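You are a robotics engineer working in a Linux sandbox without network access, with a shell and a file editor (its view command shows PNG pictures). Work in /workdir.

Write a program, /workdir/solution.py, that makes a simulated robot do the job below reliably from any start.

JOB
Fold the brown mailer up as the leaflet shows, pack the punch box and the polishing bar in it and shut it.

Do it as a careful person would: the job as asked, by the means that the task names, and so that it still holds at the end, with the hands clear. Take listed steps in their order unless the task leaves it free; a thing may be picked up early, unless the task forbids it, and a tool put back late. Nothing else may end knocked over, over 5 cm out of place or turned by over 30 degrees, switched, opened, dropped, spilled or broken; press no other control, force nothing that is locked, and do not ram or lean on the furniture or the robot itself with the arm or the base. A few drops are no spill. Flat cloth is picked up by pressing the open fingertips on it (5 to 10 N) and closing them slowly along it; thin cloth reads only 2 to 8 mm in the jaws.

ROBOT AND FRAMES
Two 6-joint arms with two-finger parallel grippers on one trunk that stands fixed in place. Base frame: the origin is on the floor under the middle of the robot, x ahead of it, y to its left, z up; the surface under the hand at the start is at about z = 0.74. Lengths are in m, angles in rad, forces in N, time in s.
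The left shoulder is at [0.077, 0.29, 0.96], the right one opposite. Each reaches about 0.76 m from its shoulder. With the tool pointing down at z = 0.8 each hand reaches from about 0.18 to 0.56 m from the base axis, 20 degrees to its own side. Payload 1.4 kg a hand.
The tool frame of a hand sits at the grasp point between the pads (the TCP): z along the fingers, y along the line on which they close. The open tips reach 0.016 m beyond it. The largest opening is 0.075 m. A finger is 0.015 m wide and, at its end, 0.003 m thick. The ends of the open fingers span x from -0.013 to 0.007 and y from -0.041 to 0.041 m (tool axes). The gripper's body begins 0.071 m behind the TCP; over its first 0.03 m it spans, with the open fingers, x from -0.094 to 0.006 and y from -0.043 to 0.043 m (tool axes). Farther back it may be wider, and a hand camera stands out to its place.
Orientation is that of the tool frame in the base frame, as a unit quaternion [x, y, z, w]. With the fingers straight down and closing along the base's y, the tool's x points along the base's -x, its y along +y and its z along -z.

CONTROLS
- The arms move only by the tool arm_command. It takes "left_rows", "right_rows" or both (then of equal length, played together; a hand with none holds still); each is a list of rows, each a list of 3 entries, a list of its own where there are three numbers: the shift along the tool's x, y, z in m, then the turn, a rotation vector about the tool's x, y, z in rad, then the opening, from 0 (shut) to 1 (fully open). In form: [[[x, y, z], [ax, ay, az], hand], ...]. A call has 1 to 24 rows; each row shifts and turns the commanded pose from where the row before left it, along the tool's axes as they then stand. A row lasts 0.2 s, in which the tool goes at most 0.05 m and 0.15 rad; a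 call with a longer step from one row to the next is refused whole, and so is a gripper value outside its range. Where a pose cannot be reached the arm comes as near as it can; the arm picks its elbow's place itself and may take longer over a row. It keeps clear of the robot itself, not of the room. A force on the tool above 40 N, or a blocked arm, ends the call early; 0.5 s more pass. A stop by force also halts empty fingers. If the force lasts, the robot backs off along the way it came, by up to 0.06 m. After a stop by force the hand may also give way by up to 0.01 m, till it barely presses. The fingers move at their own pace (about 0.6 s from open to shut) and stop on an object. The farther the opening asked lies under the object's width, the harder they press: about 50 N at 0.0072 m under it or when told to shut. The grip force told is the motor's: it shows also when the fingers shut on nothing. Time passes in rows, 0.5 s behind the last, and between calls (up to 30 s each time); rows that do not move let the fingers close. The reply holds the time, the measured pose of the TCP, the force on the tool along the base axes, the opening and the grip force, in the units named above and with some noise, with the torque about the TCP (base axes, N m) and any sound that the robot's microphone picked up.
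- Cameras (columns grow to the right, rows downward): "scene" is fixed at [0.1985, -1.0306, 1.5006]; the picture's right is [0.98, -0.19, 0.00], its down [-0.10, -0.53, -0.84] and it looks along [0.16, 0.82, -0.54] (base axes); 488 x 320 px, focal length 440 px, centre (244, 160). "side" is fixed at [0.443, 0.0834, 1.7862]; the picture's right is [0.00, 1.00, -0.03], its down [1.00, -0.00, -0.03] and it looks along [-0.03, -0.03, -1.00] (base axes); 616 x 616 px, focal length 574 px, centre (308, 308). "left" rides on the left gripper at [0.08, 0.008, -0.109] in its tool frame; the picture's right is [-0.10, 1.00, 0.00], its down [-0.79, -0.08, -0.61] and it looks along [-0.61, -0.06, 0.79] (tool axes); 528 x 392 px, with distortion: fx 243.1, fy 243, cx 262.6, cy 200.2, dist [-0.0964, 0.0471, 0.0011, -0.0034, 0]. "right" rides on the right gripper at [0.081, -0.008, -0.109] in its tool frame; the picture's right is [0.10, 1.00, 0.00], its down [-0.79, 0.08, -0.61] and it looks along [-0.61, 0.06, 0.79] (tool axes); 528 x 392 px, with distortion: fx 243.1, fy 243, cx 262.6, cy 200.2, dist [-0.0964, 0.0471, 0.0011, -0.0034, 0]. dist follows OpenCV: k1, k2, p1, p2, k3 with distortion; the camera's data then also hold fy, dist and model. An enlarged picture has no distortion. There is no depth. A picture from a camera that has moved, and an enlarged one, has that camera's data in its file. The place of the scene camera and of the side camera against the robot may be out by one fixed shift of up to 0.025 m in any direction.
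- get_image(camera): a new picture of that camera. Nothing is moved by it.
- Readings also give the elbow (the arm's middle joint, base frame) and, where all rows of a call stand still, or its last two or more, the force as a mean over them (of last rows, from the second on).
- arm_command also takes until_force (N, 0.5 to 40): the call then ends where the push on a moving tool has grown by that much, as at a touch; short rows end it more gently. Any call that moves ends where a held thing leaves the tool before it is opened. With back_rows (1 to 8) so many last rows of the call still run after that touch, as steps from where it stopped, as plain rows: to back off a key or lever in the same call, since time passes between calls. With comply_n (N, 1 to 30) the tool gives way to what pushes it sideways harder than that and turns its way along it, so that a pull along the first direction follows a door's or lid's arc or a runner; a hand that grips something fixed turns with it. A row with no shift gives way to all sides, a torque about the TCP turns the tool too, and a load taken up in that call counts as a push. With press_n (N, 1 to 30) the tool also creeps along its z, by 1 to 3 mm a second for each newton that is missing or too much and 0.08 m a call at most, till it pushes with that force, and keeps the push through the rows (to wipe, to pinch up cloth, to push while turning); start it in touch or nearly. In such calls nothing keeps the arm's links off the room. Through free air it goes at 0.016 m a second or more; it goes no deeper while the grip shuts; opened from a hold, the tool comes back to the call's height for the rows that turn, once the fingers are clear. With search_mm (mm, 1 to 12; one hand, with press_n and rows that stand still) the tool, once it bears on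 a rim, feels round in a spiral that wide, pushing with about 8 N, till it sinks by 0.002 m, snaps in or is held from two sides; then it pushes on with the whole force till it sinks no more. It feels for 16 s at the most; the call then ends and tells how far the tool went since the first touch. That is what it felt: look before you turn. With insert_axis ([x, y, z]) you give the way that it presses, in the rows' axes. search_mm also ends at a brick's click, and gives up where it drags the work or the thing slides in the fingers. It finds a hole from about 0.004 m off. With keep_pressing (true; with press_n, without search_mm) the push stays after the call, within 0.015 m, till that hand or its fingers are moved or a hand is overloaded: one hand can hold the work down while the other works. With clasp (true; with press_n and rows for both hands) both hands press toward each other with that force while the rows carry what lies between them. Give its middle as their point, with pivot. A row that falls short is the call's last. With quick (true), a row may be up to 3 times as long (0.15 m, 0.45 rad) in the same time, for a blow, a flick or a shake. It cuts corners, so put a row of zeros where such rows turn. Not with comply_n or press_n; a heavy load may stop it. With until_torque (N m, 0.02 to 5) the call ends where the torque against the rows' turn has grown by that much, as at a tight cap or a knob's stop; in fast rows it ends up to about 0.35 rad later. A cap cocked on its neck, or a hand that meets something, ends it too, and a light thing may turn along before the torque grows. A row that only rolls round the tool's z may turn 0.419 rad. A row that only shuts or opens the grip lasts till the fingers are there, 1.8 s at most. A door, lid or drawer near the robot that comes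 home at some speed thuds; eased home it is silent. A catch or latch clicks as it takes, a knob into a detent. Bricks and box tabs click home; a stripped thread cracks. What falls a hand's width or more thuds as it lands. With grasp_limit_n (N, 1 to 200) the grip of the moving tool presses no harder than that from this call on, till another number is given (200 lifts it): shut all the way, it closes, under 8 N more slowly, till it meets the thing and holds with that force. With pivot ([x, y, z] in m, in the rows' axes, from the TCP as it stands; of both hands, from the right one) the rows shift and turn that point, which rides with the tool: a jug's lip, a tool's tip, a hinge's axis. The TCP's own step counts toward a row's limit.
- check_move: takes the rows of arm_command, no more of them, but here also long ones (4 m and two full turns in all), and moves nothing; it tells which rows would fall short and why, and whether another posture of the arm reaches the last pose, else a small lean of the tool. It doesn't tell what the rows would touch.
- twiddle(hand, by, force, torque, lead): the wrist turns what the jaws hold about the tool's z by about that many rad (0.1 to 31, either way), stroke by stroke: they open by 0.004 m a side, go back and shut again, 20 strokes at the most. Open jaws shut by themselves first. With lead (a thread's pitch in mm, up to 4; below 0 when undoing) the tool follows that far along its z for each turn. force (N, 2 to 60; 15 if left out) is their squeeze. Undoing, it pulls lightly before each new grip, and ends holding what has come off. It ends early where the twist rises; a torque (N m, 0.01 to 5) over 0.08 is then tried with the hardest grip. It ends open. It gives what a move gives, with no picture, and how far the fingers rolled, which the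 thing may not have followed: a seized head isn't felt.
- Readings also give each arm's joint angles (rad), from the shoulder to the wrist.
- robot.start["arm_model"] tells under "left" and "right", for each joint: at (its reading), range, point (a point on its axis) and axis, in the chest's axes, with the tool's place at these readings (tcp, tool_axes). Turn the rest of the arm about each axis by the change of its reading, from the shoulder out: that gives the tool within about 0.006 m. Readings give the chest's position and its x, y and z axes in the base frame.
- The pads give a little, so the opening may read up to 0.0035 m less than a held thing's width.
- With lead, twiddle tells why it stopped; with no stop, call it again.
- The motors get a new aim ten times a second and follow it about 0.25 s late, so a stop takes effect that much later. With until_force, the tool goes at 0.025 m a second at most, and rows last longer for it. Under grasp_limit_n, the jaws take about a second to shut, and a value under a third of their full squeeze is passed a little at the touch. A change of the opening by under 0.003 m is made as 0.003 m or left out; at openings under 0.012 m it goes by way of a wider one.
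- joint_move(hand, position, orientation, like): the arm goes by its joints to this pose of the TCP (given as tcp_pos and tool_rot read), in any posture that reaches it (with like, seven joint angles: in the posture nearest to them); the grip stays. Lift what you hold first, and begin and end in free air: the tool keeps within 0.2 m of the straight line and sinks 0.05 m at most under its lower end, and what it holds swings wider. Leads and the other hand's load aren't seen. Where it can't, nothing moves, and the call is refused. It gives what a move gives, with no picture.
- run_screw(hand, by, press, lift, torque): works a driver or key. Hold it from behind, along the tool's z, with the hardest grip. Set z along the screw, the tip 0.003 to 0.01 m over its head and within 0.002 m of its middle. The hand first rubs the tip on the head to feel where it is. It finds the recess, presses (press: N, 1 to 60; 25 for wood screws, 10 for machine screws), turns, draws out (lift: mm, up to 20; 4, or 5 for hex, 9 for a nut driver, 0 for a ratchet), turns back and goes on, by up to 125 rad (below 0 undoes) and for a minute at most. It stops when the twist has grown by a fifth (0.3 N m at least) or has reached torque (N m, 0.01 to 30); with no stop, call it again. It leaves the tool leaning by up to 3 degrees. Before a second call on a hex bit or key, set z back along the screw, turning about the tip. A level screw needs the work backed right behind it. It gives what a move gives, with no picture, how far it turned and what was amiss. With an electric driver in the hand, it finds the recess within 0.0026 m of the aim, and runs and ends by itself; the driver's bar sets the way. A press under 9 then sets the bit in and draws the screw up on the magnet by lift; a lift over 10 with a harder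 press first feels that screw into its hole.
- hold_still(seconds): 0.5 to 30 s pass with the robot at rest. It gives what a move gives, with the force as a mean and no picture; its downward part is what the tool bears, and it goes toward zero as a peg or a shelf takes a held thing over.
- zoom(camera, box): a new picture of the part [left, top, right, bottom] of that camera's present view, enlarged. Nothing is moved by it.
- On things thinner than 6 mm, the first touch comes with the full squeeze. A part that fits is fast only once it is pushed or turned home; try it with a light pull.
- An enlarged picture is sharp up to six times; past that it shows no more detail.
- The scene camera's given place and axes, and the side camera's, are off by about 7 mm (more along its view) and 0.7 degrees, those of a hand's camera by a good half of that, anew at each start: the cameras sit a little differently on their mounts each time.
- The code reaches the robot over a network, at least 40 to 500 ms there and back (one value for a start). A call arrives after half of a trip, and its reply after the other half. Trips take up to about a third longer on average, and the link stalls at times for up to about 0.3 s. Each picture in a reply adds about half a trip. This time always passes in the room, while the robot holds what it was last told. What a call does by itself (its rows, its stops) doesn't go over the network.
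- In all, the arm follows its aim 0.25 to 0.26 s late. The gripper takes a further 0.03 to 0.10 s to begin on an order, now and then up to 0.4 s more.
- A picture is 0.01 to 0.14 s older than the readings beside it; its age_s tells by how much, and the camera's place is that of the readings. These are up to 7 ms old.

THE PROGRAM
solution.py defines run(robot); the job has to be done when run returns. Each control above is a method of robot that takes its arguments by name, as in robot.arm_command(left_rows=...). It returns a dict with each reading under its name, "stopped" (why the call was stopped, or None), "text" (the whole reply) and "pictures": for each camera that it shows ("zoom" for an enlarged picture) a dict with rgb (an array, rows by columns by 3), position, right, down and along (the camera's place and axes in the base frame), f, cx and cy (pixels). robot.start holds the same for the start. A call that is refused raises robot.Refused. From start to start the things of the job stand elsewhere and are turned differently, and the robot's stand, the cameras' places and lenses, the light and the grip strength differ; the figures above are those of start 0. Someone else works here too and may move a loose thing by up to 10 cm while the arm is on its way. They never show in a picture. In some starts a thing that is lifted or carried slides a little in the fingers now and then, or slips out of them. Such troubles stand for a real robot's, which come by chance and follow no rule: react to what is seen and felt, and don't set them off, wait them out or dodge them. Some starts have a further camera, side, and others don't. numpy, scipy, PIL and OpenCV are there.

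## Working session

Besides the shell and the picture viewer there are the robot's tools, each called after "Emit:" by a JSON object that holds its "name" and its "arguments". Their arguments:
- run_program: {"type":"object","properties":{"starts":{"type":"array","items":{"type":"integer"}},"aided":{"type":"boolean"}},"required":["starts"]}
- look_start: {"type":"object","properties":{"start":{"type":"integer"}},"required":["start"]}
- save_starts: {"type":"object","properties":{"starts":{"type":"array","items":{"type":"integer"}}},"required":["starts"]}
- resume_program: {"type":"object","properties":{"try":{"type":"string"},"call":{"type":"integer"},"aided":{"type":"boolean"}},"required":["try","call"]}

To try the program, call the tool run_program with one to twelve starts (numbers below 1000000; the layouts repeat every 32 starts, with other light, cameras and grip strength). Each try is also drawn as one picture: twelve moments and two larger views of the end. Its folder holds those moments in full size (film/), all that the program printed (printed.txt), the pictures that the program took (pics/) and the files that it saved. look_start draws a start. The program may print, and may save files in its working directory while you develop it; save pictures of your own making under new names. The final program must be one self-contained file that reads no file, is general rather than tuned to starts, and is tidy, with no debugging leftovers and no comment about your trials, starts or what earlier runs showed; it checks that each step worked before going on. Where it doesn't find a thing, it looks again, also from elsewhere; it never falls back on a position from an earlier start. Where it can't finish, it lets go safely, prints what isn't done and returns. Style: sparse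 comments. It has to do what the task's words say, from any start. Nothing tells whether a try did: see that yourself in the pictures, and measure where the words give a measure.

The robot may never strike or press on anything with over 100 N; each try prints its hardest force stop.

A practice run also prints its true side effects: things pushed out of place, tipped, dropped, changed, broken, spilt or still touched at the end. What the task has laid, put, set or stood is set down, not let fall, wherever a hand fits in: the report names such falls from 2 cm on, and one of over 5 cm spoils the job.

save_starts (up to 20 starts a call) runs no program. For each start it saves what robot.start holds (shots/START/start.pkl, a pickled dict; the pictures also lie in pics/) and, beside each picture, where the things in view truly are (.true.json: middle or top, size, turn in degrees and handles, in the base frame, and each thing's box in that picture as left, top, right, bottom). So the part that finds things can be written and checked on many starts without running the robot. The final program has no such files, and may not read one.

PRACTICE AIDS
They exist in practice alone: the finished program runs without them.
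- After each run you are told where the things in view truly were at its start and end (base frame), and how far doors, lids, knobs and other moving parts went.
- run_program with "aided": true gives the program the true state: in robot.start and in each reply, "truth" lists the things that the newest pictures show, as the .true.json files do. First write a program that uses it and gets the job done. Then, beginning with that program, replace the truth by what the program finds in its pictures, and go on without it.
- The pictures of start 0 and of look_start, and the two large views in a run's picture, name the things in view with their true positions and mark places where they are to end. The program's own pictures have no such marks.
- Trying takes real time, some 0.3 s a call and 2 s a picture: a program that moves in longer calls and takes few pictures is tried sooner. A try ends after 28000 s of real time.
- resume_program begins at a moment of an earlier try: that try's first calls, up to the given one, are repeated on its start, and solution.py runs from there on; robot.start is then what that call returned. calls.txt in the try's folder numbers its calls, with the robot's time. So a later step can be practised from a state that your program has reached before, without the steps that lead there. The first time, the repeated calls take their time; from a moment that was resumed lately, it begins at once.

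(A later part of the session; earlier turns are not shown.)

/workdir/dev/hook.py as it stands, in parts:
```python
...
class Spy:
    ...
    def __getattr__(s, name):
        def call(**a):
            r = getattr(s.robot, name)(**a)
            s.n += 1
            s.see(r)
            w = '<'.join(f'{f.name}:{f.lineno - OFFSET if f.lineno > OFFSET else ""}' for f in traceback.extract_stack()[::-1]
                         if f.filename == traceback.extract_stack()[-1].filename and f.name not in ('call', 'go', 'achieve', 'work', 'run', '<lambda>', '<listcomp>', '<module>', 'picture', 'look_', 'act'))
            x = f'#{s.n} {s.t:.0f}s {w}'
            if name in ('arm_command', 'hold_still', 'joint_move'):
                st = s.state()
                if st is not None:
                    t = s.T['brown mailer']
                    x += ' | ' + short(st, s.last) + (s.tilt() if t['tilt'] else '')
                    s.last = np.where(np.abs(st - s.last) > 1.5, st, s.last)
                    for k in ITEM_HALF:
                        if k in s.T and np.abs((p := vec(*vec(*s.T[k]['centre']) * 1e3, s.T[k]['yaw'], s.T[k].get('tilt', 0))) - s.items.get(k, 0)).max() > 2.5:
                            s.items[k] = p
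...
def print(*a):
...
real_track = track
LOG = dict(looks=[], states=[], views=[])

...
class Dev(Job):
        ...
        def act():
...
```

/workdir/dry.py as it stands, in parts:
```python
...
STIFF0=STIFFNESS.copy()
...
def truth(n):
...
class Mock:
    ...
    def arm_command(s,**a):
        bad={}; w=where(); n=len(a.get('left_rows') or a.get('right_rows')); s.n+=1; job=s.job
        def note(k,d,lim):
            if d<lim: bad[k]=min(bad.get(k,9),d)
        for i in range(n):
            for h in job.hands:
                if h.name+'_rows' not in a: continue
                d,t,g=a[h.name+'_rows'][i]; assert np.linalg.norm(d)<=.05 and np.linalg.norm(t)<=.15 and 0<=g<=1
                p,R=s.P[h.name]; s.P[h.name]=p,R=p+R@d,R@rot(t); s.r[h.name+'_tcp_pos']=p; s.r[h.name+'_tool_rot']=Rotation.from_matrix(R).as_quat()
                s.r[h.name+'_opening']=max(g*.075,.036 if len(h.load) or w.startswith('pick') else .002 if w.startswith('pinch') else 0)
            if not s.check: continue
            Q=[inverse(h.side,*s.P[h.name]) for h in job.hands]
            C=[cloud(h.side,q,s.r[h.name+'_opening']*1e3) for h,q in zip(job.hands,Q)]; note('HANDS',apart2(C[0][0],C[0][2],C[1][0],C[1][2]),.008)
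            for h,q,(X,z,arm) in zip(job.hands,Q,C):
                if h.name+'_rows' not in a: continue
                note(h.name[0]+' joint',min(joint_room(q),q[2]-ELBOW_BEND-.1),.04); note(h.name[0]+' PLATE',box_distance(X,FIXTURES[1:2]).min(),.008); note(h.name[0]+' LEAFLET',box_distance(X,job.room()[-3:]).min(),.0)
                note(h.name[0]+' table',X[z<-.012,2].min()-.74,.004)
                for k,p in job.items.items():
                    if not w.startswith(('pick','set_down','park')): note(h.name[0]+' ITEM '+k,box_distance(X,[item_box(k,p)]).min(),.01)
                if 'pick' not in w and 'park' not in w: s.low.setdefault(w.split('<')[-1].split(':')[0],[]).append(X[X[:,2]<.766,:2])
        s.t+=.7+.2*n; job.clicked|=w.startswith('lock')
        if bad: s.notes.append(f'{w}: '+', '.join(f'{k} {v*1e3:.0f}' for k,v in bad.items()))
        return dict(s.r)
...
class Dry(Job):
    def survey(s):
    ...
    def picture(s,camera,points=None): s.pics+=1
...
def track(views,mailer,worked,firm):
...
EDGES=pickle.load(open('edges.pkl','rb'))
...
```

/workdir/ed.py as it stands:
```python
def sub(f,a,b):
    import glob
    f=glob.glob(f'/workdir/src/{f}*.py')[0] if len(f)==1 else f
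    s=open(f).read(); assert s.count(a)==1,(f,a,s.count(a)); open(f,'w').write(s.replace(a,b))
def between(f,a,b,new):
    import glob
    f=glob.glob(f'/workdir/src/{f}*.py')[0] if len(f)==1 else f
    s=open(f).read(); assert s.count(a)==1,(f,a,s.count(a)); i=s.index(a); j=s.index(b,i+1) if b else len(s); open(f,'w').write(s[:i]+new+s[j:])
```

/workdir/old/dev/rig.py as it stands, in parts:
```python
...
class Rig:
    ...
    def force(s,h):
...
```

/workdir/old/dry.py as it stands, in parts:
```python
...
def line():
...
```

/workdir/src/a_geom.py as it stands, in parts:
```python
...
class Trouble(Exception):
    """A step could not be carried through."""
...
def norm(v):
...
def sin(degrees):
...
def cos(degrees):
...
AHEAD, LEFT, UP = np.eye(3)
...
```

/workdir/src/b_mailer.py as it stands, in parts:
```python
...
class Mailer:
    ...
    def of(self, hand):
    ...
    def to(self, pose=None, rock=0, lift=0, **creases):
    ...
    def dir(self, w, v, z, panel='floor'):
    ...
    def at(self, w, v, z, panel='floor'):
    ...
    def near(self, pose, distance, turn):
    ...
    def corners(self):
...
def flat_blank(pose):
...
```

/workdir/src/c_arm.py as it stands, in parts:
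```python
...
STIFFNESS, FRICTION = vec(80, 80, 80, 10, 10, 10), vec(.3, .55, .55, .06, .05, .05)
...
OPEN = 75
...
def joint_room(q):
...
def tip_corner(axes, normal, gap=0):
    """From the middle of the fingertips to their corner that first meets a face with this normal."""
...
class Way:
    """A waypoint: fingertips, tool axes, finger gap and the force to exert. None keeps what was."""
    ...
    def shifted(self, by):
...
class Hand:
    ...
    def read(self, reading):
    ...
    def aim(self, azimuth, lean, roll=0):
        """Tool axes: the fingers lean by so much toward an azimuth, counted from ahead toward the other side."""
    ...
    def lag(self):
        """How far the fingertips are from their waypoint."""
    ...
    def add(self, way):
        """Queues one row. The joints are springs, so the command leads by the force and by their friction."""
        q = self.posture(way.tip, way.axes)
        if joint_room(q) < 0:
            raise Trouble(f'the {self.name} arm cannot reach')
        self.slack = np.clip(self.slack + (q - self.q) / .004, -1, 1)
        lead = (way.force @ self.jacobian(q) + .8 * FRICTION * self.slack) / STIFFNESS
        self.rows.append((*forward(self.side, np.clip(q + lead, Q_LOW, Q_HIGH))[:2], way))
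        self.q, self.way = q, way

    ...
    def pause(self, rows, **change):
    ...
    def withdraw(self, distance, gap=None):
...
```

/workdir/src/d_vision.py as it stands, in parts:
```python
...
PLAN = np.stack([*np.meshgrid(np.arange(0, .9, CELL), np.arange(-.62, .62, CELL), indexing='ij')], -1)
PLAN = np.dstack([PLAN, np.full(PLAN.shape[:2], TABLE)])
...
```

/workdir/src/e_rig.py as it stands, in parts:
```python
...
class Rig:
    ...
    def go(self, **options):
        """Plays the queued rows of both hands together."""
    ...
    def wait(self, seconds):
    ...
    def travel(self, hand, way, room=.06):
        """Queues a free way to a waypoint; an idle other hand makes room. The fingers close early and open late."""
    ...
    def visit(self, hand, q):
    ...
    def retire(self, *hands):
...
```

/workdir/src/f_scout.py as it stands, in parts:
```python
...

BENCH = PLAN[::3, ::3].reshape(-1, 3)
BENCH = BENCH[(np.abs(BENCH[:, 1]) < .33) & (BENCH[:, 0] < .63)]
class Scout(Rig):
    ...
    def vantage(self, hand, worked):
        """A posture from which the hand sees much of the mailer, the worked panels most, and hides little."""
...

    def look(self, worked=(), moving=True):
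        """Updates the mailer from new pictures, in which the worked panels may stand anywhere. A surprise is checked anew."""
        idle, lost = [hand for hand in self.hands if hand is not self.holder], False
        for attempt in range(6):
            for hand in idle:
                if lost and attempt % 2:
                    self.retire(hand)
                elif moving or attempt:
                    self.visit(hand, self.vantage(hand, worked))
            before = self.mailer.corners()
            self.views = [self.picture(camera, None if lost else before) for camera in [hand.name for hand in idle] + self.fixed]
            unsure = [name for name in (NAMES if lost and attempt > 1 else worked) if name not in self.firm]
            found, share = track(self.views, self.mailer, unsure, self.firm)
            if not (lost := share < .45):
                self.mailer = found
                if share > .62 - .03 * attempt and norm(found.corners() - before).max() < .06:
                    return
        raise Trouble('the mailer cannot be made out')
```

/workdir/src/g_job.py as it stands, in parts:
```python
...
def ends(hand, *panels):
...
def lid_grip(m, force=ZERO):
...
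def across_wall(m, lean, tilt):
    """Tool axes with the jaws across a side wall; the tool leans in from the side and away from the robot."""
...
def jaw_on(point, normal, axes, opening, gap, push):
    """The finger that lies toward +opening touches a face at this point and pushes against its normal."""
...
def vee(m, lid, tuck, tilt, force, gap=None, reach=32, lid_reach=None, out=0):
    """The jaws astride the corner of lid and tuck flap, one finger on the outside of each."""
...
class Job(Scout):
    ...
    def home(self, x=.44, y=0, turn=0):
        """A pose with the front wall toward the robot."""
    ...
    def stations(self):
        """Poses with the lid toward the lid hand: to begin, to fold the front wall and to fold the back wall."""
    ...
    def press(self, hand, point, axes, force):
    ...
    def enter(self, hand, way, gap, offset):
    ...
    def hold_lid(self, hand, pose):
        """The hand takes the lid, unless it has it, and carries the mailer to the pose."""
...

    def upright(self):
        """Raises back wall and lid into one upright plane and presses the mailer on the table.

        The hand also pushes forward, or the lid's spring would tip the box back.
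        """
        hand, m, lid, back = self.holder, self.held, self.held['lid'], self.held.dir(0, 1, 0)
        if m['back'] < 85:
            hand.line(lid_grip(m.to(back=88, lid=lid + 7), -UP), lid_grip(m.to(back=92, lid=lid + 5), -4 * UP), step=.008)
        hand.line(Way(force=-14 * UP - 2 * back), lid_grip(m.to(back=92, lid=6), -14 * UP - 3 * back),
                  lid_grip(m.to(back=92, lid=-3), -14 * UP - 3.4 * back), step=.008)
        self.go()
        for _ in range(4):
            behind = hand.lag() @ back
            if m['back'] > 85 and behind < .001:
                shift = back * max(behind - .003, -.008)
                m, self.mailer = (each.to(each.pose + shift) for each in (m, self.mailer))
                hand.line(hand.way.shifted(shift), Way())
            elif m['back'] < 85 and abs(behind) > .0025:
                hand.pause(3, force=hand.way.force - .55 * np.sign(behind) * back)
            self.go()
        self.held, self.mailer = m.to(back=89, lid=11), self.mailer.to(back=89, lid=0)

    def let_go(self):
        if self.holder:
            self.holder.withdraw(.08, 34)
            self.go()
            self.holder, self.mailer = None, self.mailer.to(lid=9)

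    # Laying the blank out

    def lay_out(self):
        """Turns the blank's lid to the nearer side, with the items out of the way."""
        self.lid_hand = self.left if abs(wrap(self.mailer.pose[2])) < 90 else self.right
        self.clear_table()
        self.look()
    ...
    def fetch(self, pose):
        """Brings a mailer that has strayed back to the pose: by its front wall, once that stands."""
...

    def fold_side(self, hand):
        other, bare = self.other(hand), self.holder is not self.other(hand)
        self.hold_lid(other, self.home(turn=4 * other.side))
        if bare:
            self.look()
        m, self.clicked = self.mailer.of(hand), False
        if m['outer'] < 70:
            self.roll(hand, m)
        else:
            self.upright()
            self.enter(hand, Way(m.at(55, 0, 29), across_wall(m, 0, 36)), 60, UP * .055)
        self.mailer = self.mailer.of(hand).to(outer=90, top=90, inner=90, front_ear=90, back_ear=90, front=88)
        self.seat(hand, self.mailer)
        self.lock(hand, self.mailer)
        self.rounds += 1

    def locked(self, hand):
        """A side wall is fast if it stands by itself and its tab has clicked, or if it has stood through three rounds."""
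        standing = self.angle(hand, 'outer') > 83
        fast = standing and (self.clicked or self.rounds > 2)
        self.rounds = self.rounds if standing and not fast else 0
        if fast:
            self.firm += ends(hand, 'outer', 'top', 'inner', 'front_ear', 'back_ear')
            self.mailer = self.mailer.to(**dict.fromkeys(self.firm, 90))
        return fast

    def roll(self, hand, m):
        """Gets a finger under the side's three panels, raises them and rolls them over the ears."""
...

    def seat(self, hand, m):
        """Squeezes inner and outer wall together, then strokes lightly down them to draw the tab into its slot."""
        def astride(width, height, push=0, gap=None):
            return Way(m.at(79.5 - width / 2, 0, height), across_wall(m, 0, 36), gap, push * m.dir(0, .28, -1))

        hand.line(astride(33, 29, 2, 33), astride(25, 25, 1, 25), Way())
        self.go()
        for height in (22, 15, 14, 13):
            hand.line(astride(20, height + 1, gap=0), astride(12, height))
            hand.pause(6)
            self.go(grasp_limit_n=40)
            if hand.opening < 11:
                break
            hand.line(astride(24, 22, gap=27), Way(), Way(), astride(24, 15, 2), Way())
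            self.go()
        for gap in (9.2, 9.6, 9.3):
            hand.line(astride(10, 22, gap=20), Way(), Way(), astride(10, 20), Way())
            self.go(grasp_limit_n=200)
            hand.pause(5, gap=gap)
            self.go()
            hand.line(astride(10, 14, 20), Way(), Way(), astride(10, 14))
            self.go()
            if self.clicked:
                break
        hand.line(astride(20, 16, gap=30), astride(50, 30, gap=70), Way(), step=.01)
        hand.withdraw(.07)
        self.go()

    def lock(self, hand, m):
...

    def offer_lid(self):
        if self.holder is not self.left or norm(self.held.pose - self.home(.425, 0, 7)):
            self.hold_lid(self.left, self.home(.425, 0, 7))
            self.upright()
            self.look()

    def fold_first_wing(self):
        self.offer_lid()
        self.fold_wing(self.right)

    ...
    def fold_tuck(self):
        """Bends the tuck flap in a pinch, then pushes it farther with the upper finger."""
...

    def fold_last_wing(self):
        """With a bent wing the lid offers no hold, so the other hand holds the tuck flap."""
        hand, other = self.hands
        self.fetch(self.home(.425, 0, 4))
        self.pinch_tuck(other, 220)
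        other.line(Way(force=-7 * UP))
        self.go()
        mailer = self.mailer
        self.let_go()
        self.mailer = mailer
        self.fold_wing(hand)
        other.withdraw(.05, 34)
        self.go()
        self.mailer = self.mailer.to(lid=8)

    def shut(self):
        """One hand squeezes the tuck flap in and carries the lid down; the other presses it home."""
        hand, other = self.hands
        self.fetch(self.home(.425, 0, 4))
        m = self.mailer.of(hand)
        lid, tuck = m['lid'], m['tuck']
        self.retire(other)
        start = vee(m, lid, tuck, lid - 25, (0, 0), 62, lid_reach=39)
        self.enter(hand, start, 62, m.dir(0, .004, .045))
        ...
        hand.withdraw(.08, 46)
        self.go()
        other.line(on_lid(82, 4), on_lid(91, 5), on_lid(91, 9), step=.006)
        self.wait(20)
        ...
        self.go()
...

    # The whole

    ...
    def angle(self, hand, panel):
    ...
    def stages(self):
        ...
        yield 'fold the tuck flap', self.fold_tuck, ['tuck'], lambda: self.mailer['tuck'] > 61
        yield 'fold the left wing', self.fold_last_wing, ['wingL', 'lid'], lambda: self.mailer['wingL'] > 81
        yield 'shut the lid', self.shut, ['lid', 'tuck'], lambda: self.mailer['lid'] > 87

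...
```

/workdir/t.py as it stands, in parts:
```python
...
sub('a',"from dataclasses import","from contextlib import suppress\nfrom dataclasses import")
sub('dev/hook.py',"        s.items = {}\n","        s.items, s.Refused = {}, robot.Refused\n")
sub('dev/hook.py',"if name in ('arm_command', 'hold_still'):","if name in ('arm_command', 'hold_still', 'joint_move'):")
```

```bash
cd /workdir && stat -c '%y %n' runs/070_start*/calls.txt runs/070_start2/pics/$(ls runs/070_start2/pics | head -1) runs/070_start*/log.pkl | cut -c12-19,36-; for r in 2 4; do echo S$r; python3 tr.py 070_start$r 180 247 | grep -E "^[0-9]+ (upright|seat|lock|roll:42)" | sed -E 's/<[a-z_:0-9]*//; s/ [0-9]+,-?[0-9]+,-[0-9.]+//' ; done
```

```text
00:00:00 runs/070_start2/calls.txt
00:00:00 runs/070_start4/calls.txt
00:00:00 runs/070_start5/calls.txt
00:00:00 runs/070_start2/pics/000_left.json
03:22:27 runs/070_start2/log.pkl
03:24:25 runs/070_start4/log.pkl
03:10:52 runs/070_start5/log.pkl
S2
182 upright:130 back=90 lid=0 |l -61,43,98 e-4,0,-4 F-2,-3,12 o2 |r 191,20,21 e0,-3,1 F1,3,-2 o0
185 roll:421 tR=82 iR=14 |l -61,44,98 e-4,0,-4 F-1,0,14 o2 |r 82,-2,43 e1,-4,0 F1,-3,6 o64
186 roll:424 feR=89 oR=88 tR=86 iR=61 |l -60,44,98 e-4,0,-4 F0,-1,14 o2 |r 77,1,35 e7,0,1 F1,-2,4 o38
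187 seat:432 iR=71 |l -60,43,98 e-4,-1,-4 F-1,1,14 o2 |r 70,0,31 e-1,4,6 F0,0,4 o25 tab46.18,5.86 o88.8 t84.8 b90.5
188 seat:436 oR=90 tR=70 iR=110 |l -61,43,98 e-4,-1,-4 F-1,0,14 o2 |r 76,-1,30 e-1,4,8 F-1,-1,5 o8.6/35N tab71.52,1.47 o90.0 t69.9 b90.8
189 seat:443 tR=72 iR=94 |l -61,43,98 e-4,-1,-4 F-1,-1,14 o2 |r 73,0,26 e-5,4,6 F1,-1,2 o20 tab57.14,3.38 o88.9 t71.9 b90.8
190 seat:445 tR=70 iR=110 |l -61,43,98 e-4,-1,-4 F-1,0,13 o2 |r 76,-1,24 e-2,3,4 F0,-1,2 o8.9/23N tab71.52,1.47 o90.0 t69.9 b91.1
191 seat:447 lid=-1 tR=77 iR=103 |l -61,43,98 e-4,-1,-4 F-1,1,13 o2 |r 77,-5,6 e-1,-1,-8 F0,1,-4 o9.7/4N tab71.60,0.69 o89.8 t76.9 b91.3
192 seat:443 |l -61,43,98 e-4,-2,-4 F-1,1,14 o2 |r 76,-4,22 e-2,-2,2 F5,-6,2 o19 tab70.37,0.83 o89.7 t75.9 b91.2
193 seat:445 |l -61,43,98 e-3,-2,-4 F-1,0,14 o2 |r 76,-4,22 e-2,-1,2 F0,-1,0 o9.7/3N tab71.51,0.78 o89.8 t76.1 b91.2
194 seat:447 |l -60,43,98 e-3,-2,-4 F-1,0,14 o2 |r 76,-7,6 e-2,-4,-8 F0,2,-4 o9.7/3N tab71.49,0.66 o89.8 t77.1 b91.3
195 seat:443 |l -61,43,98 e-3,-2,-4 F-1,1,14 o2 |r 76,-3,22 e-2,0,2 F1,0,1 o20 tab70.35,0.78 o89.7 t76.3 b91.2
196 seat:445 |l -60,43,98 e-3,-2,-4 F-1,1,13 o2 |r 76,-4,22 e-2,0,2 F0,-1,1 o9.7/3N tab71.51,0.75 o89.8 t76.4 b91.2
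197 seat:447 |l -60,43,98 e-3,-2,-4 F-1,0,14 o2 |r 77,-8,6 e-1,-5,-8 F1,-2,-1 o9.7/2N tab71.56,0.55 o89.7 t78.2 b91.3
198 seat:452 iR=102 |l -60,43,98 e-3,-2,-4 F-1,1,15 o2 |r 59,-46,87 e0,-1,0 F-3,5,-2 o70 tab70.43,0.65 o89.7 t77.4 b91.3
199 lock:461 tR=83 iR=96 |l -60,43,98 e-3,-2,-4 F-1,0,14 o2 |r 77,-6,107 e1,-2,2 F1,-1,-3 o0 tab70.32,0.04 o89.6 t82.7 b91.3 heard=click
224 upright:130 lid=-1 |l -186,27,21 e-1,-2,0 F-2,3,-2 o0 |r 58,44,96 e2,-5,-7 F0,-2,11 o2
225 upright:139 |l -187,27,21 e-1,-2,0 F-2,2,-2 o0 |r 58,42,96 e2,1,-6 F-1,4,12 o2
228 roll:421 tL=99 iL=10 |l -82,-3,40 e-5,-3,-4 F-1,0,4 o64 |r 58,42,96 e2,1,-6 F-1,5,12 o2
229 roll:424 iL=46 |l -74,0,33 e-9,0,-1 F-1,-3,3 o38 |r 57,42,96 e2,1,-7 F0,5,11 o2
230 seat:432 iL=54 |l -67,-1,30 e-1,5,5 F0,0,4 o25 |r 57,42,96 e2,1,-7 F0,4,12 o2 tab44.12,4.24 o90.3 t99.2 b91.3
231 seat:436 feL=91 tL=86 iL=78 |l -71,-1,30 e2,5,8 F0,-1,4 o18 |r 57,42,96 e2,0,-7 F-1,4,11 o2 tab54.11,1.89 o90.4 t85.8 b91.3
232 seat:440 feL=90 tL=96 iL=65 |l -67,-4,15 e0,2,0 F1,0,1 o27 |r 57,42,96 e2,0,-6 F0,4,12 o2 tab51.57,2.13 o89.0 t95.9 b91.3
233 seat:436 tL=69 iL=111 |l -75,-3,16 e-2,3,1 F1,1,1 o8.4/38N |r 57,42,96 e2,0,-6 F-1,4,11 o2 tab71.66,1.57 o90.0 t69.0 b91.3
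234 seat:443 tL=73 iL=101 |l -75,-3,16 e-1,2,-4 F1,2,-1 o20 |r 57,42,96 e2,0,-6 F0,4,11 o2 tab64.61,1.68 o89.4 t72.7 b91.3
235 seat:445 iL=106 |l -75,-4,16 e-2,1,-4 F0,2,0 o9.5/2N |r 58,42,96 e2,-1,-6 F-1,3,12 o2 tab71.49,1.06 o89.9 t73.6 b91.3
236 seat:447 tL=83 iL=98 |l -73,-4,7 e0,1,-7 F-1,1,-2 o9.5/2N |r 58,42,96 e1,-1,-6 F0,4,12 o2 tab71.57,-0.00 o89.6 t82.9 b91.3 heard=click
237 seat:452 |l -57,-46,85 e-4,-1,-2 F4,5,-1 o69 |r 58,42,96 e1,-1,-6 F0,4,12 o2 tab70.32,0.04 o89.6 t82.7 b91.3
238 lock:461 tL=95 iL=84 |l -73,-4,106 e-2,0,1 F0,-2,-3 o0 |r 58,42,96 e1,-1,-6 F0,3,12 o2 tab70.38,-1.44 o89.6 t95.0 b91.3
245 upright:130 lid=-0 |r 58,44,97 e0,-2,-6 F-3,-9,12 o2
246 upright:139 |r 57,43,97 e0,2,-5 F1,5,12 o2
S4
186 upright:130 back=86 lid=5 |l -57,47,96 e-3,1,-7 F-3,-1,13 o2 |r 191,20,23 e1,-3,2 F2,2,-1 o0
189 roll:421 beR=92 tR=81 iR=14 |l -58,48,96 e-3,1,-7 F0,0,13 o2 |r 80,-1,44 e1,-4,1 F1,-1,5 o64
190 roll:424 feR=89 beR=89 oR=88 tR=86 iR=61 |l -58,48,96 e-3,1,-7 F0,0,13 o2 |r 74,3,34 e7,0,0 F-3,4,1 o38
191 seat:432 feR=91 iR=69 |l -58,48,96 e-3,1,-7 F-1,0,13 o2 |r 68,0,30 e-1,3,5 F1,0,2 o25 tab45.58,5.86 o89.1 t85.7 b85.6
192 seat:436 oR=90 tR=69 iR=111 |l -58,48,96 e-3,1,-7 F-1,1,13 o2 |r 75,1,30 e-1,3,8 F-1,1,4 o8.5/37N tab71.57,1.60 o90.0 t68.8 b85.6
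193 seat:443 tR=72 iR=96 |l -58,49,96 e-3,1,-7 F0,1,13 o2 |r 73,-2,24 e-4,2,4 F-1,1,-1 o20 tab58.87,2.90 o89.0 t72.0 b85.6
194 seat:445 iR=108 |l -58,49,96 e-3,1,-7 F0,1,13 o2 |r 75,-4,21 e-2,-1,1 F1,-2,2 o8.8/28N tab71.64,1.23 o89.8 t72.2 b85.5
195 seat:447 tR=76 iR=104 |l -57,48,96 e-3,1,-7 F0,3,13 o2 |r 76,-11,6 e0,-7,-8 F0,0,-1 o9.7/0N tab71.41,0.79 o89.7 t76.1 b85.5
196 seat:443 |l -57,48,96 e-3,1,-7 F0,0,14 o2 |r 77,-4,21 e0,-1,1 F1,-2,2 o20 tab70.38,0.90 o89.6 t75.4 b85.5
197 seat:445 |l -57,48,96 e-3,1,-7 F-1,2,12 o2 |r 76,-4,22 e0,-1,2 F1,-2,0 o9.7/1N tab71.11,0.86 o89.7 t75.5 b85.5
198 seat:447 |l -57,48,96 e-3,1,-7 F0,2,12 o2 |r 76,-10,6 e0,-7,-8 F0,-2,-3 o9.7/0N tab71.51,0.77 o89.7 t76.3 b85.4
199 seat:443 tR=74 tilt2(u0,v-2) |l -57,49,96 e-3,1,-7 F0,2,13 o2 |r 76,-5,21 e0,-2,1 F-2,2,-3 o20 tab70.31,1.02 o89.7 t74.3 b87.2
200 seat:445 iR=106 tilt2(u0,v-2) |l -57,49,96 e-3,1,-7 F1,2,13 o2 |r 77,-5,21 e0,-2,1 F0,0,0 o9.5/2N tab71.46,0.97 o89.8 t74.5 b87.0
201 seat:447 tR=77 iR=104 |l -57,49,96 e-3,0,-6 F-1,1,13 o2 |r 77,-9,6 e0,-7,-8 F-1,0,-3 o9.5/2N tab71.61,0.73 o89.7 t76.6 b85.2
202 seat:452 |l -57,49,96 e-3,0,-7 F0,1,13 o2 |r 57,-45,85 e1,-2,-1 F-3,4,-1 o70 tab70.37,0.85 o89.6 t75.8 b84.9
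203 lock:461 back=88 tR=80 iR=99 tilt2(u0,v-2) |l -58,48,96 e-3,-1,-7 F-1,1,13 o2 |r 75,-5,107 e1,-1,2 F0,1,-3 o0 tab70.36,0.32 o89.6 t80.3 b87.7 heard=click
228 upright:130 lid=4 tilt3(u0,v-3) |l -189,24,21 e0,-2,1 F-2,2,-1 o0 |r 60,48,97 e5,-2,-5 F1,-1,14 o2
229 upright:139 back=90 lid=1 |l -189,23,21 e0,-2,1 F-2,1,-1 o0 |r 60,44,98 e5,-1,-5 F0,4,12 o2
230 upright:139 |l -189,24,21 e0,-2,1 F-3,4,-2 o0 |r 60,43,98 e4,1,-5 F1,5,11 o2
233 roll:421 tL=99 iL=10 |l -82,-5,38 e-2,-5,-6 F0,4,0 o64 |r 60,43,98 e4,1,-5 F0,4,12 o2
234 roll:424 iL=48 |l -76,-2,31 e-8,-2,-3 F2,2,-1 o38 |r 60,43,98 e4,1,-5 F0,4,13 o2
235 seat:432 iL=55 |l -69,-3,29 e1,2,4 F0,0,4 o25 |r 60,43,98 e4,0,-5 F1,4,14 o2 tab44.77,3.94 o90.3 t99.0 b90.8
236 seat:436 tL=85 iL=80 |l -72,-4,29 e4,2,7 F-3,-3,4 o17 |r 60,43,98 e4,0,-5 F1,4,12 o2 tab55.55,1.87 o89.8 t84.7 b90.8
237 seat:440 feL=90 beL=89 oL=89 tL=91 iL=68 |l -67,-5,15 e3,1,0 F0,1,2 o27 |r 60,43,98 e4,0,-5 F1,4,12 o2 tab50.27,3.22 o88.9 t91.3 b91.0
238 seat:436 tL=69 iL=112 |l -77,-5,16 e-1,2,1 F1,1,1 o8.5/41N |r 59,43,98 e4,0,-5 F1,3,12 o2 tab71.68,1.62 o90.0 t68.6 b91.0
239 seat:443 tL=73 iL=96 |l -75,-7,21 e3,0,1 F0,-1,0 o20 |r 59,43,98 e4,0,-5 F2,3,12 o2 tab59.15,2.76 o89.0 t72.6 b91.0
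240 seat:445 tL=78 iL=102 |l -77,-7,20 e0,0,0 F-2,-2,1 o10.1/1N |r 59,42,98 e4,0,-5 F0,4,12 o2 tab70.74,0.62 o89.7 t77.6 b91.0
241 seat:447 tL=83 iL=97 |l -75,-4,8 e2,1,-6 F-2,0,-1 o9.5/5N |r 60,43,98 e4,-1,-5 F-1,3,12 o2 tab71.57,-0.05 o89.6 t83.3 b91.0 heard=click
242 seat:452 |l -59,-48,85 e-1,-3,-2 F4,5,-2 o70 |r 60,43,98 e4,-1,-5 F0,4,13 o2 tab70.42,-0.00 o89.6 t83.0 b91.0
243 lock:461 tL=95 iL=84 |l -74,-3,106 e0,1,1 F4,4,-1 o0 |r 60,42,97 e4,-2,-5 F0,3,13 o2 tab70.38,-1.43 o89.6 t94.9 b91.0
```

```bash
cd /workdir && python3 - <<'E'
from ed import *
between('f','    def look(self, worked=(), moving=True):',"        raise Trouble('the mailer cannot be made out')",'''    def glance(self, worked=(), wide=False):
        """Updates the mailer from where the cameras are; worked panels may stand anywhere. Tells how well it fits."""
        cameras = [hand.name for hand in self.hands if hand is not self.holder] + self.fixed
        self.views = [self.picture(camera, None if wide else self.mailer.corners()) for camera in cameras]
        found, share = track(self.views, self.mailer, [name for name in worked if name not in self.firm], self.firm)
        if share > SEEN:
            self.mailer = found
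        return share

    def look(self, worked=(), moving=True):
        """Glances from good places till the mailer fits well and holds no surprise."""
        lost = False
        for attempt in range(6):
            for hand in [hand for hand in self.hands if hand is not self.holder]:
                if lost and attempt % 2:
                    self.retire(hand)
                elif moving or attempt:
                    self.visit(hand, self.vantage(hand, worked))
            before = self.mailer.corners()
            share = self.glance(['back', 'lid', 'front', 'tuck', *worked] if lost and attempt > 1 else worked, lost)
            lost = share <= SEEN
            if share > max(SEEN, .65 - .04 * attempt) and norm(self.mailer.corners() - before).max() < .06:
                return
''')
sub('f',"BENCH = PLAN[::3, ::3].reshape(-1, 3)","SEEN = .5\nBENCH = PLAN[::3, ::3].reshape(-1, 3)")
sub('c',"        if joint_room(q) < 0:\n            raise Trouble(f'the {self.name} arm cannot reach')","        if joint_room(q) < -.05:\n            raise Trouble(f'the {self.name} arm cannot reach')")
between('g','    def upright(self):','    def let_go(self):','''    def upright(self):
        """Raises back wall and lid into one upright plane and presses the mailer on the table.

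        The hand also pushes forward, or the lid's spring would tip the box back.
        """
        hand, m, lid, back = self.holder, self.held, self.held['lid'], self.held.dir(0, 1, 0)
        if not self.firm:
            hand.line(lid_grip(m.to(back=88, lid=lid + 7), -UP), lid_grip(m.to(back=92, lid=lid + 5), -4 * UP), step=.008)
        hand.line(Way(force=-14 * UP - 2 * back), lid_grip(m.to(back=92, lid=6), -14 * UP - 3 * back),
                  lid_grip(m.to(back=92, lid=-3), -14 * UP - 3.4 * back), step=.008)
        self.go()
        for _ in range(4):
            behind = hand.lag() @ back
            if self.firm and behind < .001:
                shift = back * max(behind - .003, -.008)
                m, self.mailer = (each.to(each.pose + shift) for each in (m, self.mailer))
                hand.line(hand.way.shifted(shift), Way())
            elif not self.firm and abs(behind) > .0025:
                hand.pause(3, force=hand.way.force - np.clip(behind * 120, -.6, 1) * back)
            self.go()
        self.held, self.mailer = m.to(back=89, lid=11), self.mailer.to(back=89, lid=0)

    def square_back(self):
        """Sets the back wall upright by sight; aslant, it would hold its ear in the way of the side wall."""
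        hand, back = self.holder, self.held.dir(0, 1, 0)
        for _ in range(5):
            if self.glance() <= SEEN or 87 < self.mailer['back'] < 92:
                break
            short = np.clip(89.5 - self.mailer['back'], -4, 6)
            hand.line(Way(hand.way.tip - back * short / 1e3, force=hand.way.force - back * short * .12), Way(), Way(), Way())
            self.go()
        self.held = self.held.to(self.mailer.pose)

''')
between('g','    def fold_side(self, hand):','    def locked(self, hand):','''    def fold_side(self, hand):
        other, panels = self.other(hand), ends(hand, 'outer', 'top', 'inner')
        curled = self.angle(hand, 'top') + self.angle(hand, 'inner') > 50
        self.clicked = False
        if self.holder is not other or not curled:
            self.hold_lid(other, self.home(turn=4 * other.side))
            self.look()
        if not curled:
            self.roll(hand, self.mailer.of(hand))
        else:
            if not other.way.force.any():
                self.upright()
            self.square_back()
            self.roll_again(hand, self.mailer.of(hand))
        self.mailer = self.mailer.of(hand).to(outer=90, top=90, inner=90, front_ear=90, back_ear=90)
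        self.seat(hand, self.mailer)
        if not self.clicked:
            self.look(panels, moving=False)
        if self.angle(hand, 'outer') > 83:
            self.lock(hand, self.mailer.of(hand))
            self.mailer, self.rounds = self.mailer.to(front=88), self.rounds + 1

''')
sub('g','''        self.upright()
        m = self.mailer
        hand.line(*[contact((outer, 5, 4)''','''        self.upright()
        self.mailer = self.mailer.to(outer=10, top=5, inner=4)
        self.square_back()
        m = self.mailer
        hand.line(*[contact((outer, 5, 4)''')
sub('g','''    def seat(self, hand, m):''','''    def roll_again(self, hand, m):
        """Takes a side that has sprung back between the open jaws; the outer finger raises it."""
        def contact(outer, lean, tilt, gap, push, reach):
            bent = m.to(outer=outer)
            return jaw_on(bent.at(78 + reach, 0, -1.5, 'outer'), bent.dir(0, 0, -1, 'outer'), across_wall(m, lean, tilt),
                          m.dir(cos(lean), 0, -sin(lean)), gap, push)

        outer = m['outer']
        if outer < 35:
            self.enter(hand, contact(max(3, outer - 12), 55, 10, 0, 0, 52), 0, m.dir(.04, 0, .005))
            hand.line(*[contact(angle, 55, 20, 0, push, 50) for angle, push in ((30, 1.5), (50, 2), (70, 2), (92, 2), (70, 1), (30, 0))],
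                      step=.01)
            hand.shift(m.dir(.04, 0, .01))
            self.go()
            outer = 48
            self.mailer = m.to(outer=outer)
        way = contact(outer - 12, 52, 25, OPEN - 1, 0, 36)
        self.enter(hand, way, way.gap, -.07 * way.axes[:, 2])
        hand.line(*[contact(outer + (91 - outer) * k, 52 - 10 * k, 25 + 9 * k, OPEN - 1, 1.5, 36 - 8 * k) for k in (0, .35, .7, 1)], step=.008)
        self.go()
        hand.line(*[contact(91, lean, 38, gap, 1, reach) for lean, gap, reach in ((33, 64, 25), (22, 52, 25), (10, 40, 27))], step=.008)
        hand.line(Way(force=-2.5 * UP))
        self.go()

    def seat(self, hand, m):''')
sub('g','''    def fold_last_wing(self):
        """With a bent wing the lid offers no hold, so the other hand holds the tuck flap."""
        hand, other = self.hands
''','''    def fold_last_wing(self, hand):
        """With a bent wing the lid offers no hold, so the other hand holds the tuck flap."""
        other = self.other(hand)
''')
sub('g',"self.fold_last_wing, ['wingL', 'lid']","partial(self.fold_last_wing, self.left), ['wingL', 'lid']")
between('g','    def shut(self):','    # The whole','''    def lower_lid(self, hand, m):
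        """Squeezes the tuck flap in and carries the lid down, while the other hand keeps the box from sliding."""
        other, lid, tuck = self.other(hand), m['lid'], m['tuck']
        self.retire(hand)
        self.press(other, m.of(other).at(76, -15, 59.5), other.aim(85, 50, 80), -10 * UP)

        def corner(more, tuck, tilt, *args, **options):
            return vee(m, lid + more, tuck, min(lid + tilt, 28), *args, **options)

        self.enter(hand, corner(0, tuck, -25, (0, 0), 62, lid_reach=39), 62, m.dir(0, .004, .045))
        hand.line(corner(6, tuck + 12, -23, (1.2, 0), 58, lid_reach=38), corner(12, 95, -21, (2, 0), 52, lid_reach=37), step=.006)
        self.go()
        hand.line(corner(14, 104, -19, (2.3, .4), reach=36), corner(15, 112, -17, (2.3, .6), reach=35),
                  corner(17, 119, -13, (2.3, .8), reach=34), Way(), step=.006)
        self.go()
        steps = (40, 12, (2.8, 1)), (48, 20, (2.8, .8)), (56, 26, (2.8, .6)), (62, 28, (3, .4)), (68, 28, (3.5, .2))
        hand.line(*[vee(m, angle, 119, tilt, force) for angle, tilt, force in steps if angle > min(lid + 17, 65)], step=.006)
        self.go()
        self.mailer = m.to(lid=68, tuck=115)
        other.shift(m.dir(-.015, 0, .03))
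        self.go()

    def shut(self):
        """One hand brings the lid down till the tuck flap is in; the other presses it home."""
        hand, other = self.hands
        self.fetch(self.home(.43, 0, 4))
        for each in self.hands:
            if self.angle(each, 'wing') < 82 and self.mailer['lid'] < 25:
                self.fold_last_wing(each)
                self.look(['wingL', 'wingR', 'lid', 'tuck'])
        if lowered := self.mailer['lid'] < 62:
            self.lower_lid(hand, self.mailer.of(hand))
        m, axes = self.mailer.of(other), other.aim(80, 42)

        def on_lid(more, push=0):
            return Way(m.to(lid=min(m['lid'] + more, 91)).at(42, 178, -1.5, 'lid') - tip_corner(axes, UP), axes, 0, -push * UP)

        self.travel(other, on_lid(-8).shifted(m.dir(.05, 0, .05)))
        other.line(on_lid(-6).shifted(UP * .01))
        other.line(on_lid(2), on_lid(4, 3), step=.006)
        self.go()
        if lowered:
            hand.withdraw(.08, 46)
            self.go()
        other.line(on_lid(14, 4), on_lid(30, 5), on_lid(30, 9), step=.006)
        self.wait(20)
        other.shift(UP * .06)
        self.go()
        self.mailer = m.to(lid=91, tuck=90)

''')
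sub('g',"self.shut, ['lid', 'tuck'],","self.shut, ['lid', 'tuck', 'wingL', 'wingR'],")
sub('g',"self.fetch(self.home(.425, 0, 4))","self.fetch(self.home(.43, 0, 4))")
between('g',"    def offer_lid(self):","    def fold_first_wing",'''    def offer_lid(self):
        if self.holder is not self.left or not self.mailer.near(self.home(.43, 0, 7), .015, 4):
            self.hold_lid(self.left, self.home(.43, 0, 7))
            self.upright()
            self.look()

''')
sub('dev/hook.py',"x = f'#{s.n} {s.t:.0f}s {w}'","x = f'#{s.n} {s.t:.0f}s {w}'\n            LOG['wall'].append((s.n, name, s.t, time.time(), time.process_time()))")
sub('dev/hook.py',"LOG = dict(looks=[], states=[], views=[])","LOG = dict(looks=[], states=[], views=[], wall=[])")
sub('dev/hook.py',"'picture', 'look_', 'act'","'picture', 'glance', 'act'")
sub('dry.py',"job.clicked|=w.startswith('lock')","job.clicked|=w.startswith('lock')")
E
(python3 dry.py 1 > /tmp/t1 2>&1 & python3 dry.py 12 > /tmp/t2 2>&1; wait); cut -c1-170 /tmp/t1 /tmp/t2
```

```text
1 0.25 ok 238 calls 680 s 97 pics cpu 16
    park pun -1000->[  0.27   0.34 -90.  ] 41
    park pol -20->[ 0.55 -0.37  0.  ] 35
12 0.35 ok 246 calls 711 s 105 pics cpu 16
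    park pun -5->[0.52 0.37 0.  ] 35
    park pol -17->[ 0.67 -0.28  0.  ] 33
```

```bash
cd /workdir && cat > dr2.py <<'E'
__name__='x'; exec(open('dry.py').read())
def trial(label,pose,creases,act,firm=(),n=1,edge=.25):
    global JOB
    STIFFNESS[:]=STIFF0*1e5
    m=Mock(n); JOB=m.job=j=Dry(m); j.T=truth(n); j.EDGE=edge; j.W=EDGES[n][1:]; j.pics=0; j.ITEMS=False; j.survey(); j.lid_hand=j.left
    j.mailer=flat_blank(pose).to(**creases); j.firm=list(firm); m.notes.clear()
    try: act(j); r='ok'
    except Trouble as e: r=f'FAIL {e} '+'<'.join(f'{f.name}:{f.lineno}' for f in traceback.extract_tb(e.__traceback__)[::-1] if 'g_job' in f.filename)
    print(label,pose,r,m.n,*['\n     '+x[:150] for x in m.notes[:4]])
EARS={k+e:90 for k in('front_ear','back_ear') for e in 'LR'}; OPENBOX=dict(EARS,front=79,back=68,lid=17)
SIDES={k+e:90 for k in('outer','top','inner') for e in 'LR'}; BOX=dict(EARS,**SIDES,front=90,back=90,lid=9)
E
cat > /tmp/a.py <<'E'
exec(open('dr2.py').read())
for o in 50,13:
    trial('R again',(.435,0,-88),dict(OPENBOX,outerR=o,topR=43,innerR=65),lambda j:j.fold_side(j.right))
    trial('L again',(.435,0,-92),dict(BOX,outerL=o,topL=43,innerL=65),lambda j:j.fold_side(j.left),SIDES)
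for p in (.41,0,-83),(.45,0,-83),(.43,.02,-95),(.43,-.02,-78),(.46,0,-90),(.40,0,-90):
    trial('tuck',p,dict(BOX,wingR=90),lambda j:(setattr(j,'offer_lid',lambda:0),j.fold_tuck()),SIDES)
    trial('wing+shut',p,dict(BOX,wingR=90,tuck=72),lambda j:j.shut(),SIDES)
trial('wingR+shut',(.43,0,-86),dict(BOX,wingR=70,wingL=90,tuck=72),lambda j:j.shut(),SIDES)
trial('shut45',(.42,0,-86),dict(BOX,wingR=90,wingL=90,tuck=80,lid=47),lambda j:j.shut(),SIDES)
trial('shut75',(.42,0,-86),dict(BOX,wingR=90,wingL=90,tuck=95,lid=75),lambda j:j.shut(),SIDES)
E
cat > /tmp/b.py <<'E'
exec(open('dr2.py').read())
for p in (.34,.1,-82),(.31,.075,-39),(.53,0,-90),(.44,.1,-120),(.34,0,-90),(.5,-.09,-60),(.3,-.05,-140):
    trial('fetch',p,dict(BOX,wingR=90,wingL=90,tuck=80),lambda j:(j.fetch(j.home()),print(j.mailer.pose)),SIDES)
for p in (.34,.1,-82),(.53,0,-90):
    trial('fetch open',p,dict(front=79,back=77,lid=17),lambda j:(j.fetch(j.home()),print(j.mailer.pose)))
for p in (.33,.1,-27),(.5,0,-27),(.4,-.06,-10):
    trial('fetch front',p,dict(front=79,lid=17),lambda j:(j.fetch(j.stations()[2]),print(j.mailer.pose)))
E
(python3 /tmp/a.py > /tmp/t1 2>&1 & python3 /tmp/b.py > /tmp/t2 2>&1; wait); cut -c1-170 /tmp/t1 /tmp/t2
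```

```text
R again (0.435, 0, -88) ok 23
L again (0.435, 0, -92) ok 26
R again (0.435, 0, -88) ok 24
L again (0.435, 0, -92) ok 28
tuck (0.41, 0, -83) FAIL the right arm cannot reach fold_tuck:692 3
wing+shut (0.41, 0, -83) FAIL the right arm cannot reach enter:66<pinch:70<pinch_tuck:685<fold_last_wing:714<shut:753 2
tuck (0.45, 0, -83) FAIL the right arm cannot reach sweep:85<fold_tuck:702 5 
     fold_tuck:701: r joint -0
wing+shut (0.45, 0, -83) FAIL the right arm cannot reach enter:66<pinch:70<pinch_tuck:685<fold_last_wing:714<shut:753 2
tuck (0.43, 0.02, -95) FAIL the right arm cannot reach sweep:85<fold_tuck:702 5 
     fold_tuck:693: r joint 37 
     fold_tuck:701: r joint -0
wing+shut (0.43, 0.02, -95) FAIL the right arm cannot reach enter:66<pinch:70<pinch_tuck:685<fold_last_wing:714<shut:753 2
tuck (0.43, -0.02, -78) FAIL the right arm cannot reach fold_tuck:700 4 
     fold_tuck:693: r joint 0
wing+shut (0.43, -0.02, -78) FAIL the right arm cannot reach enter:66<pinch:70<pinch_tuck:685<fold_last_wing:714<shut:753 2
tuck (0.46, 0, -90) FAIL the right arm cannot reach sweep:85<fold_tuck:702 5 
     fold_tuck:701: r joint -0
wing+shut (0.46, 0, -90) FAIL the right arm cannot reach enter:66<pinch:70<pinch_tuck:685<fold_last_wing:714<shut:753 2
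tuck (0.4, 0, -90) FAIL the right arm cannot reach fold_tuck:692 3
wing+shut (0.4, 0, -90) FAIL the right arm cannot reach enter:66<pinch:70<pinch_tuck:685<fold_last_wing:714<shut:753 2
wingR+shut (0.43, 0, -86) FAIL the left arm cannot reach enter:66<pinch:70<pinch_tuck:685<fold_last_wing:714<shut:753 2
shut45 (0.42, 0, -86) ok 12
shut75 (0.42, 0, -86) ok 5
fetch (0.34, 0.1, -82) FAIL the right arm finds no free way fetch:233 9
fetch (0.31, 0.075, -39) FAIL the right arm finds no free way fetch:233 9
[  0.53   0.   -90.  ]
fetch (0.53, 0, -90) ok 4
fetch (0.44, 0.1, -120) FAIL the left arm finds no free way fetch:233 7
fetch (0.34, 0, -90) FAIL the right arm finds no free way fetch:233 8
fetch (0.5, -0.09, -60) FAIL the right arm finds no free way fetch:233 8
fetch (0.3, -0.05, -140) FAIL the left arm finds no free way fetch:233 8
[  0.44   0.   -90.  ]
fetch open (0.34, 0.1, -82) ok 9
[  0.44   0.   -90.  ]
fetch open (0.53, 0, -90) ok 9
[  0.41   0.04 -27.  ]
fetch front (0.33, 0.1, -27) ok 9
[  0.41   0.04 -27.  ]
fetch front (0.5, 0, -27) ok 9
[  0.41   0.04 -27.  ]
fetch front (0.4, -0.06, -10) ok 11
```

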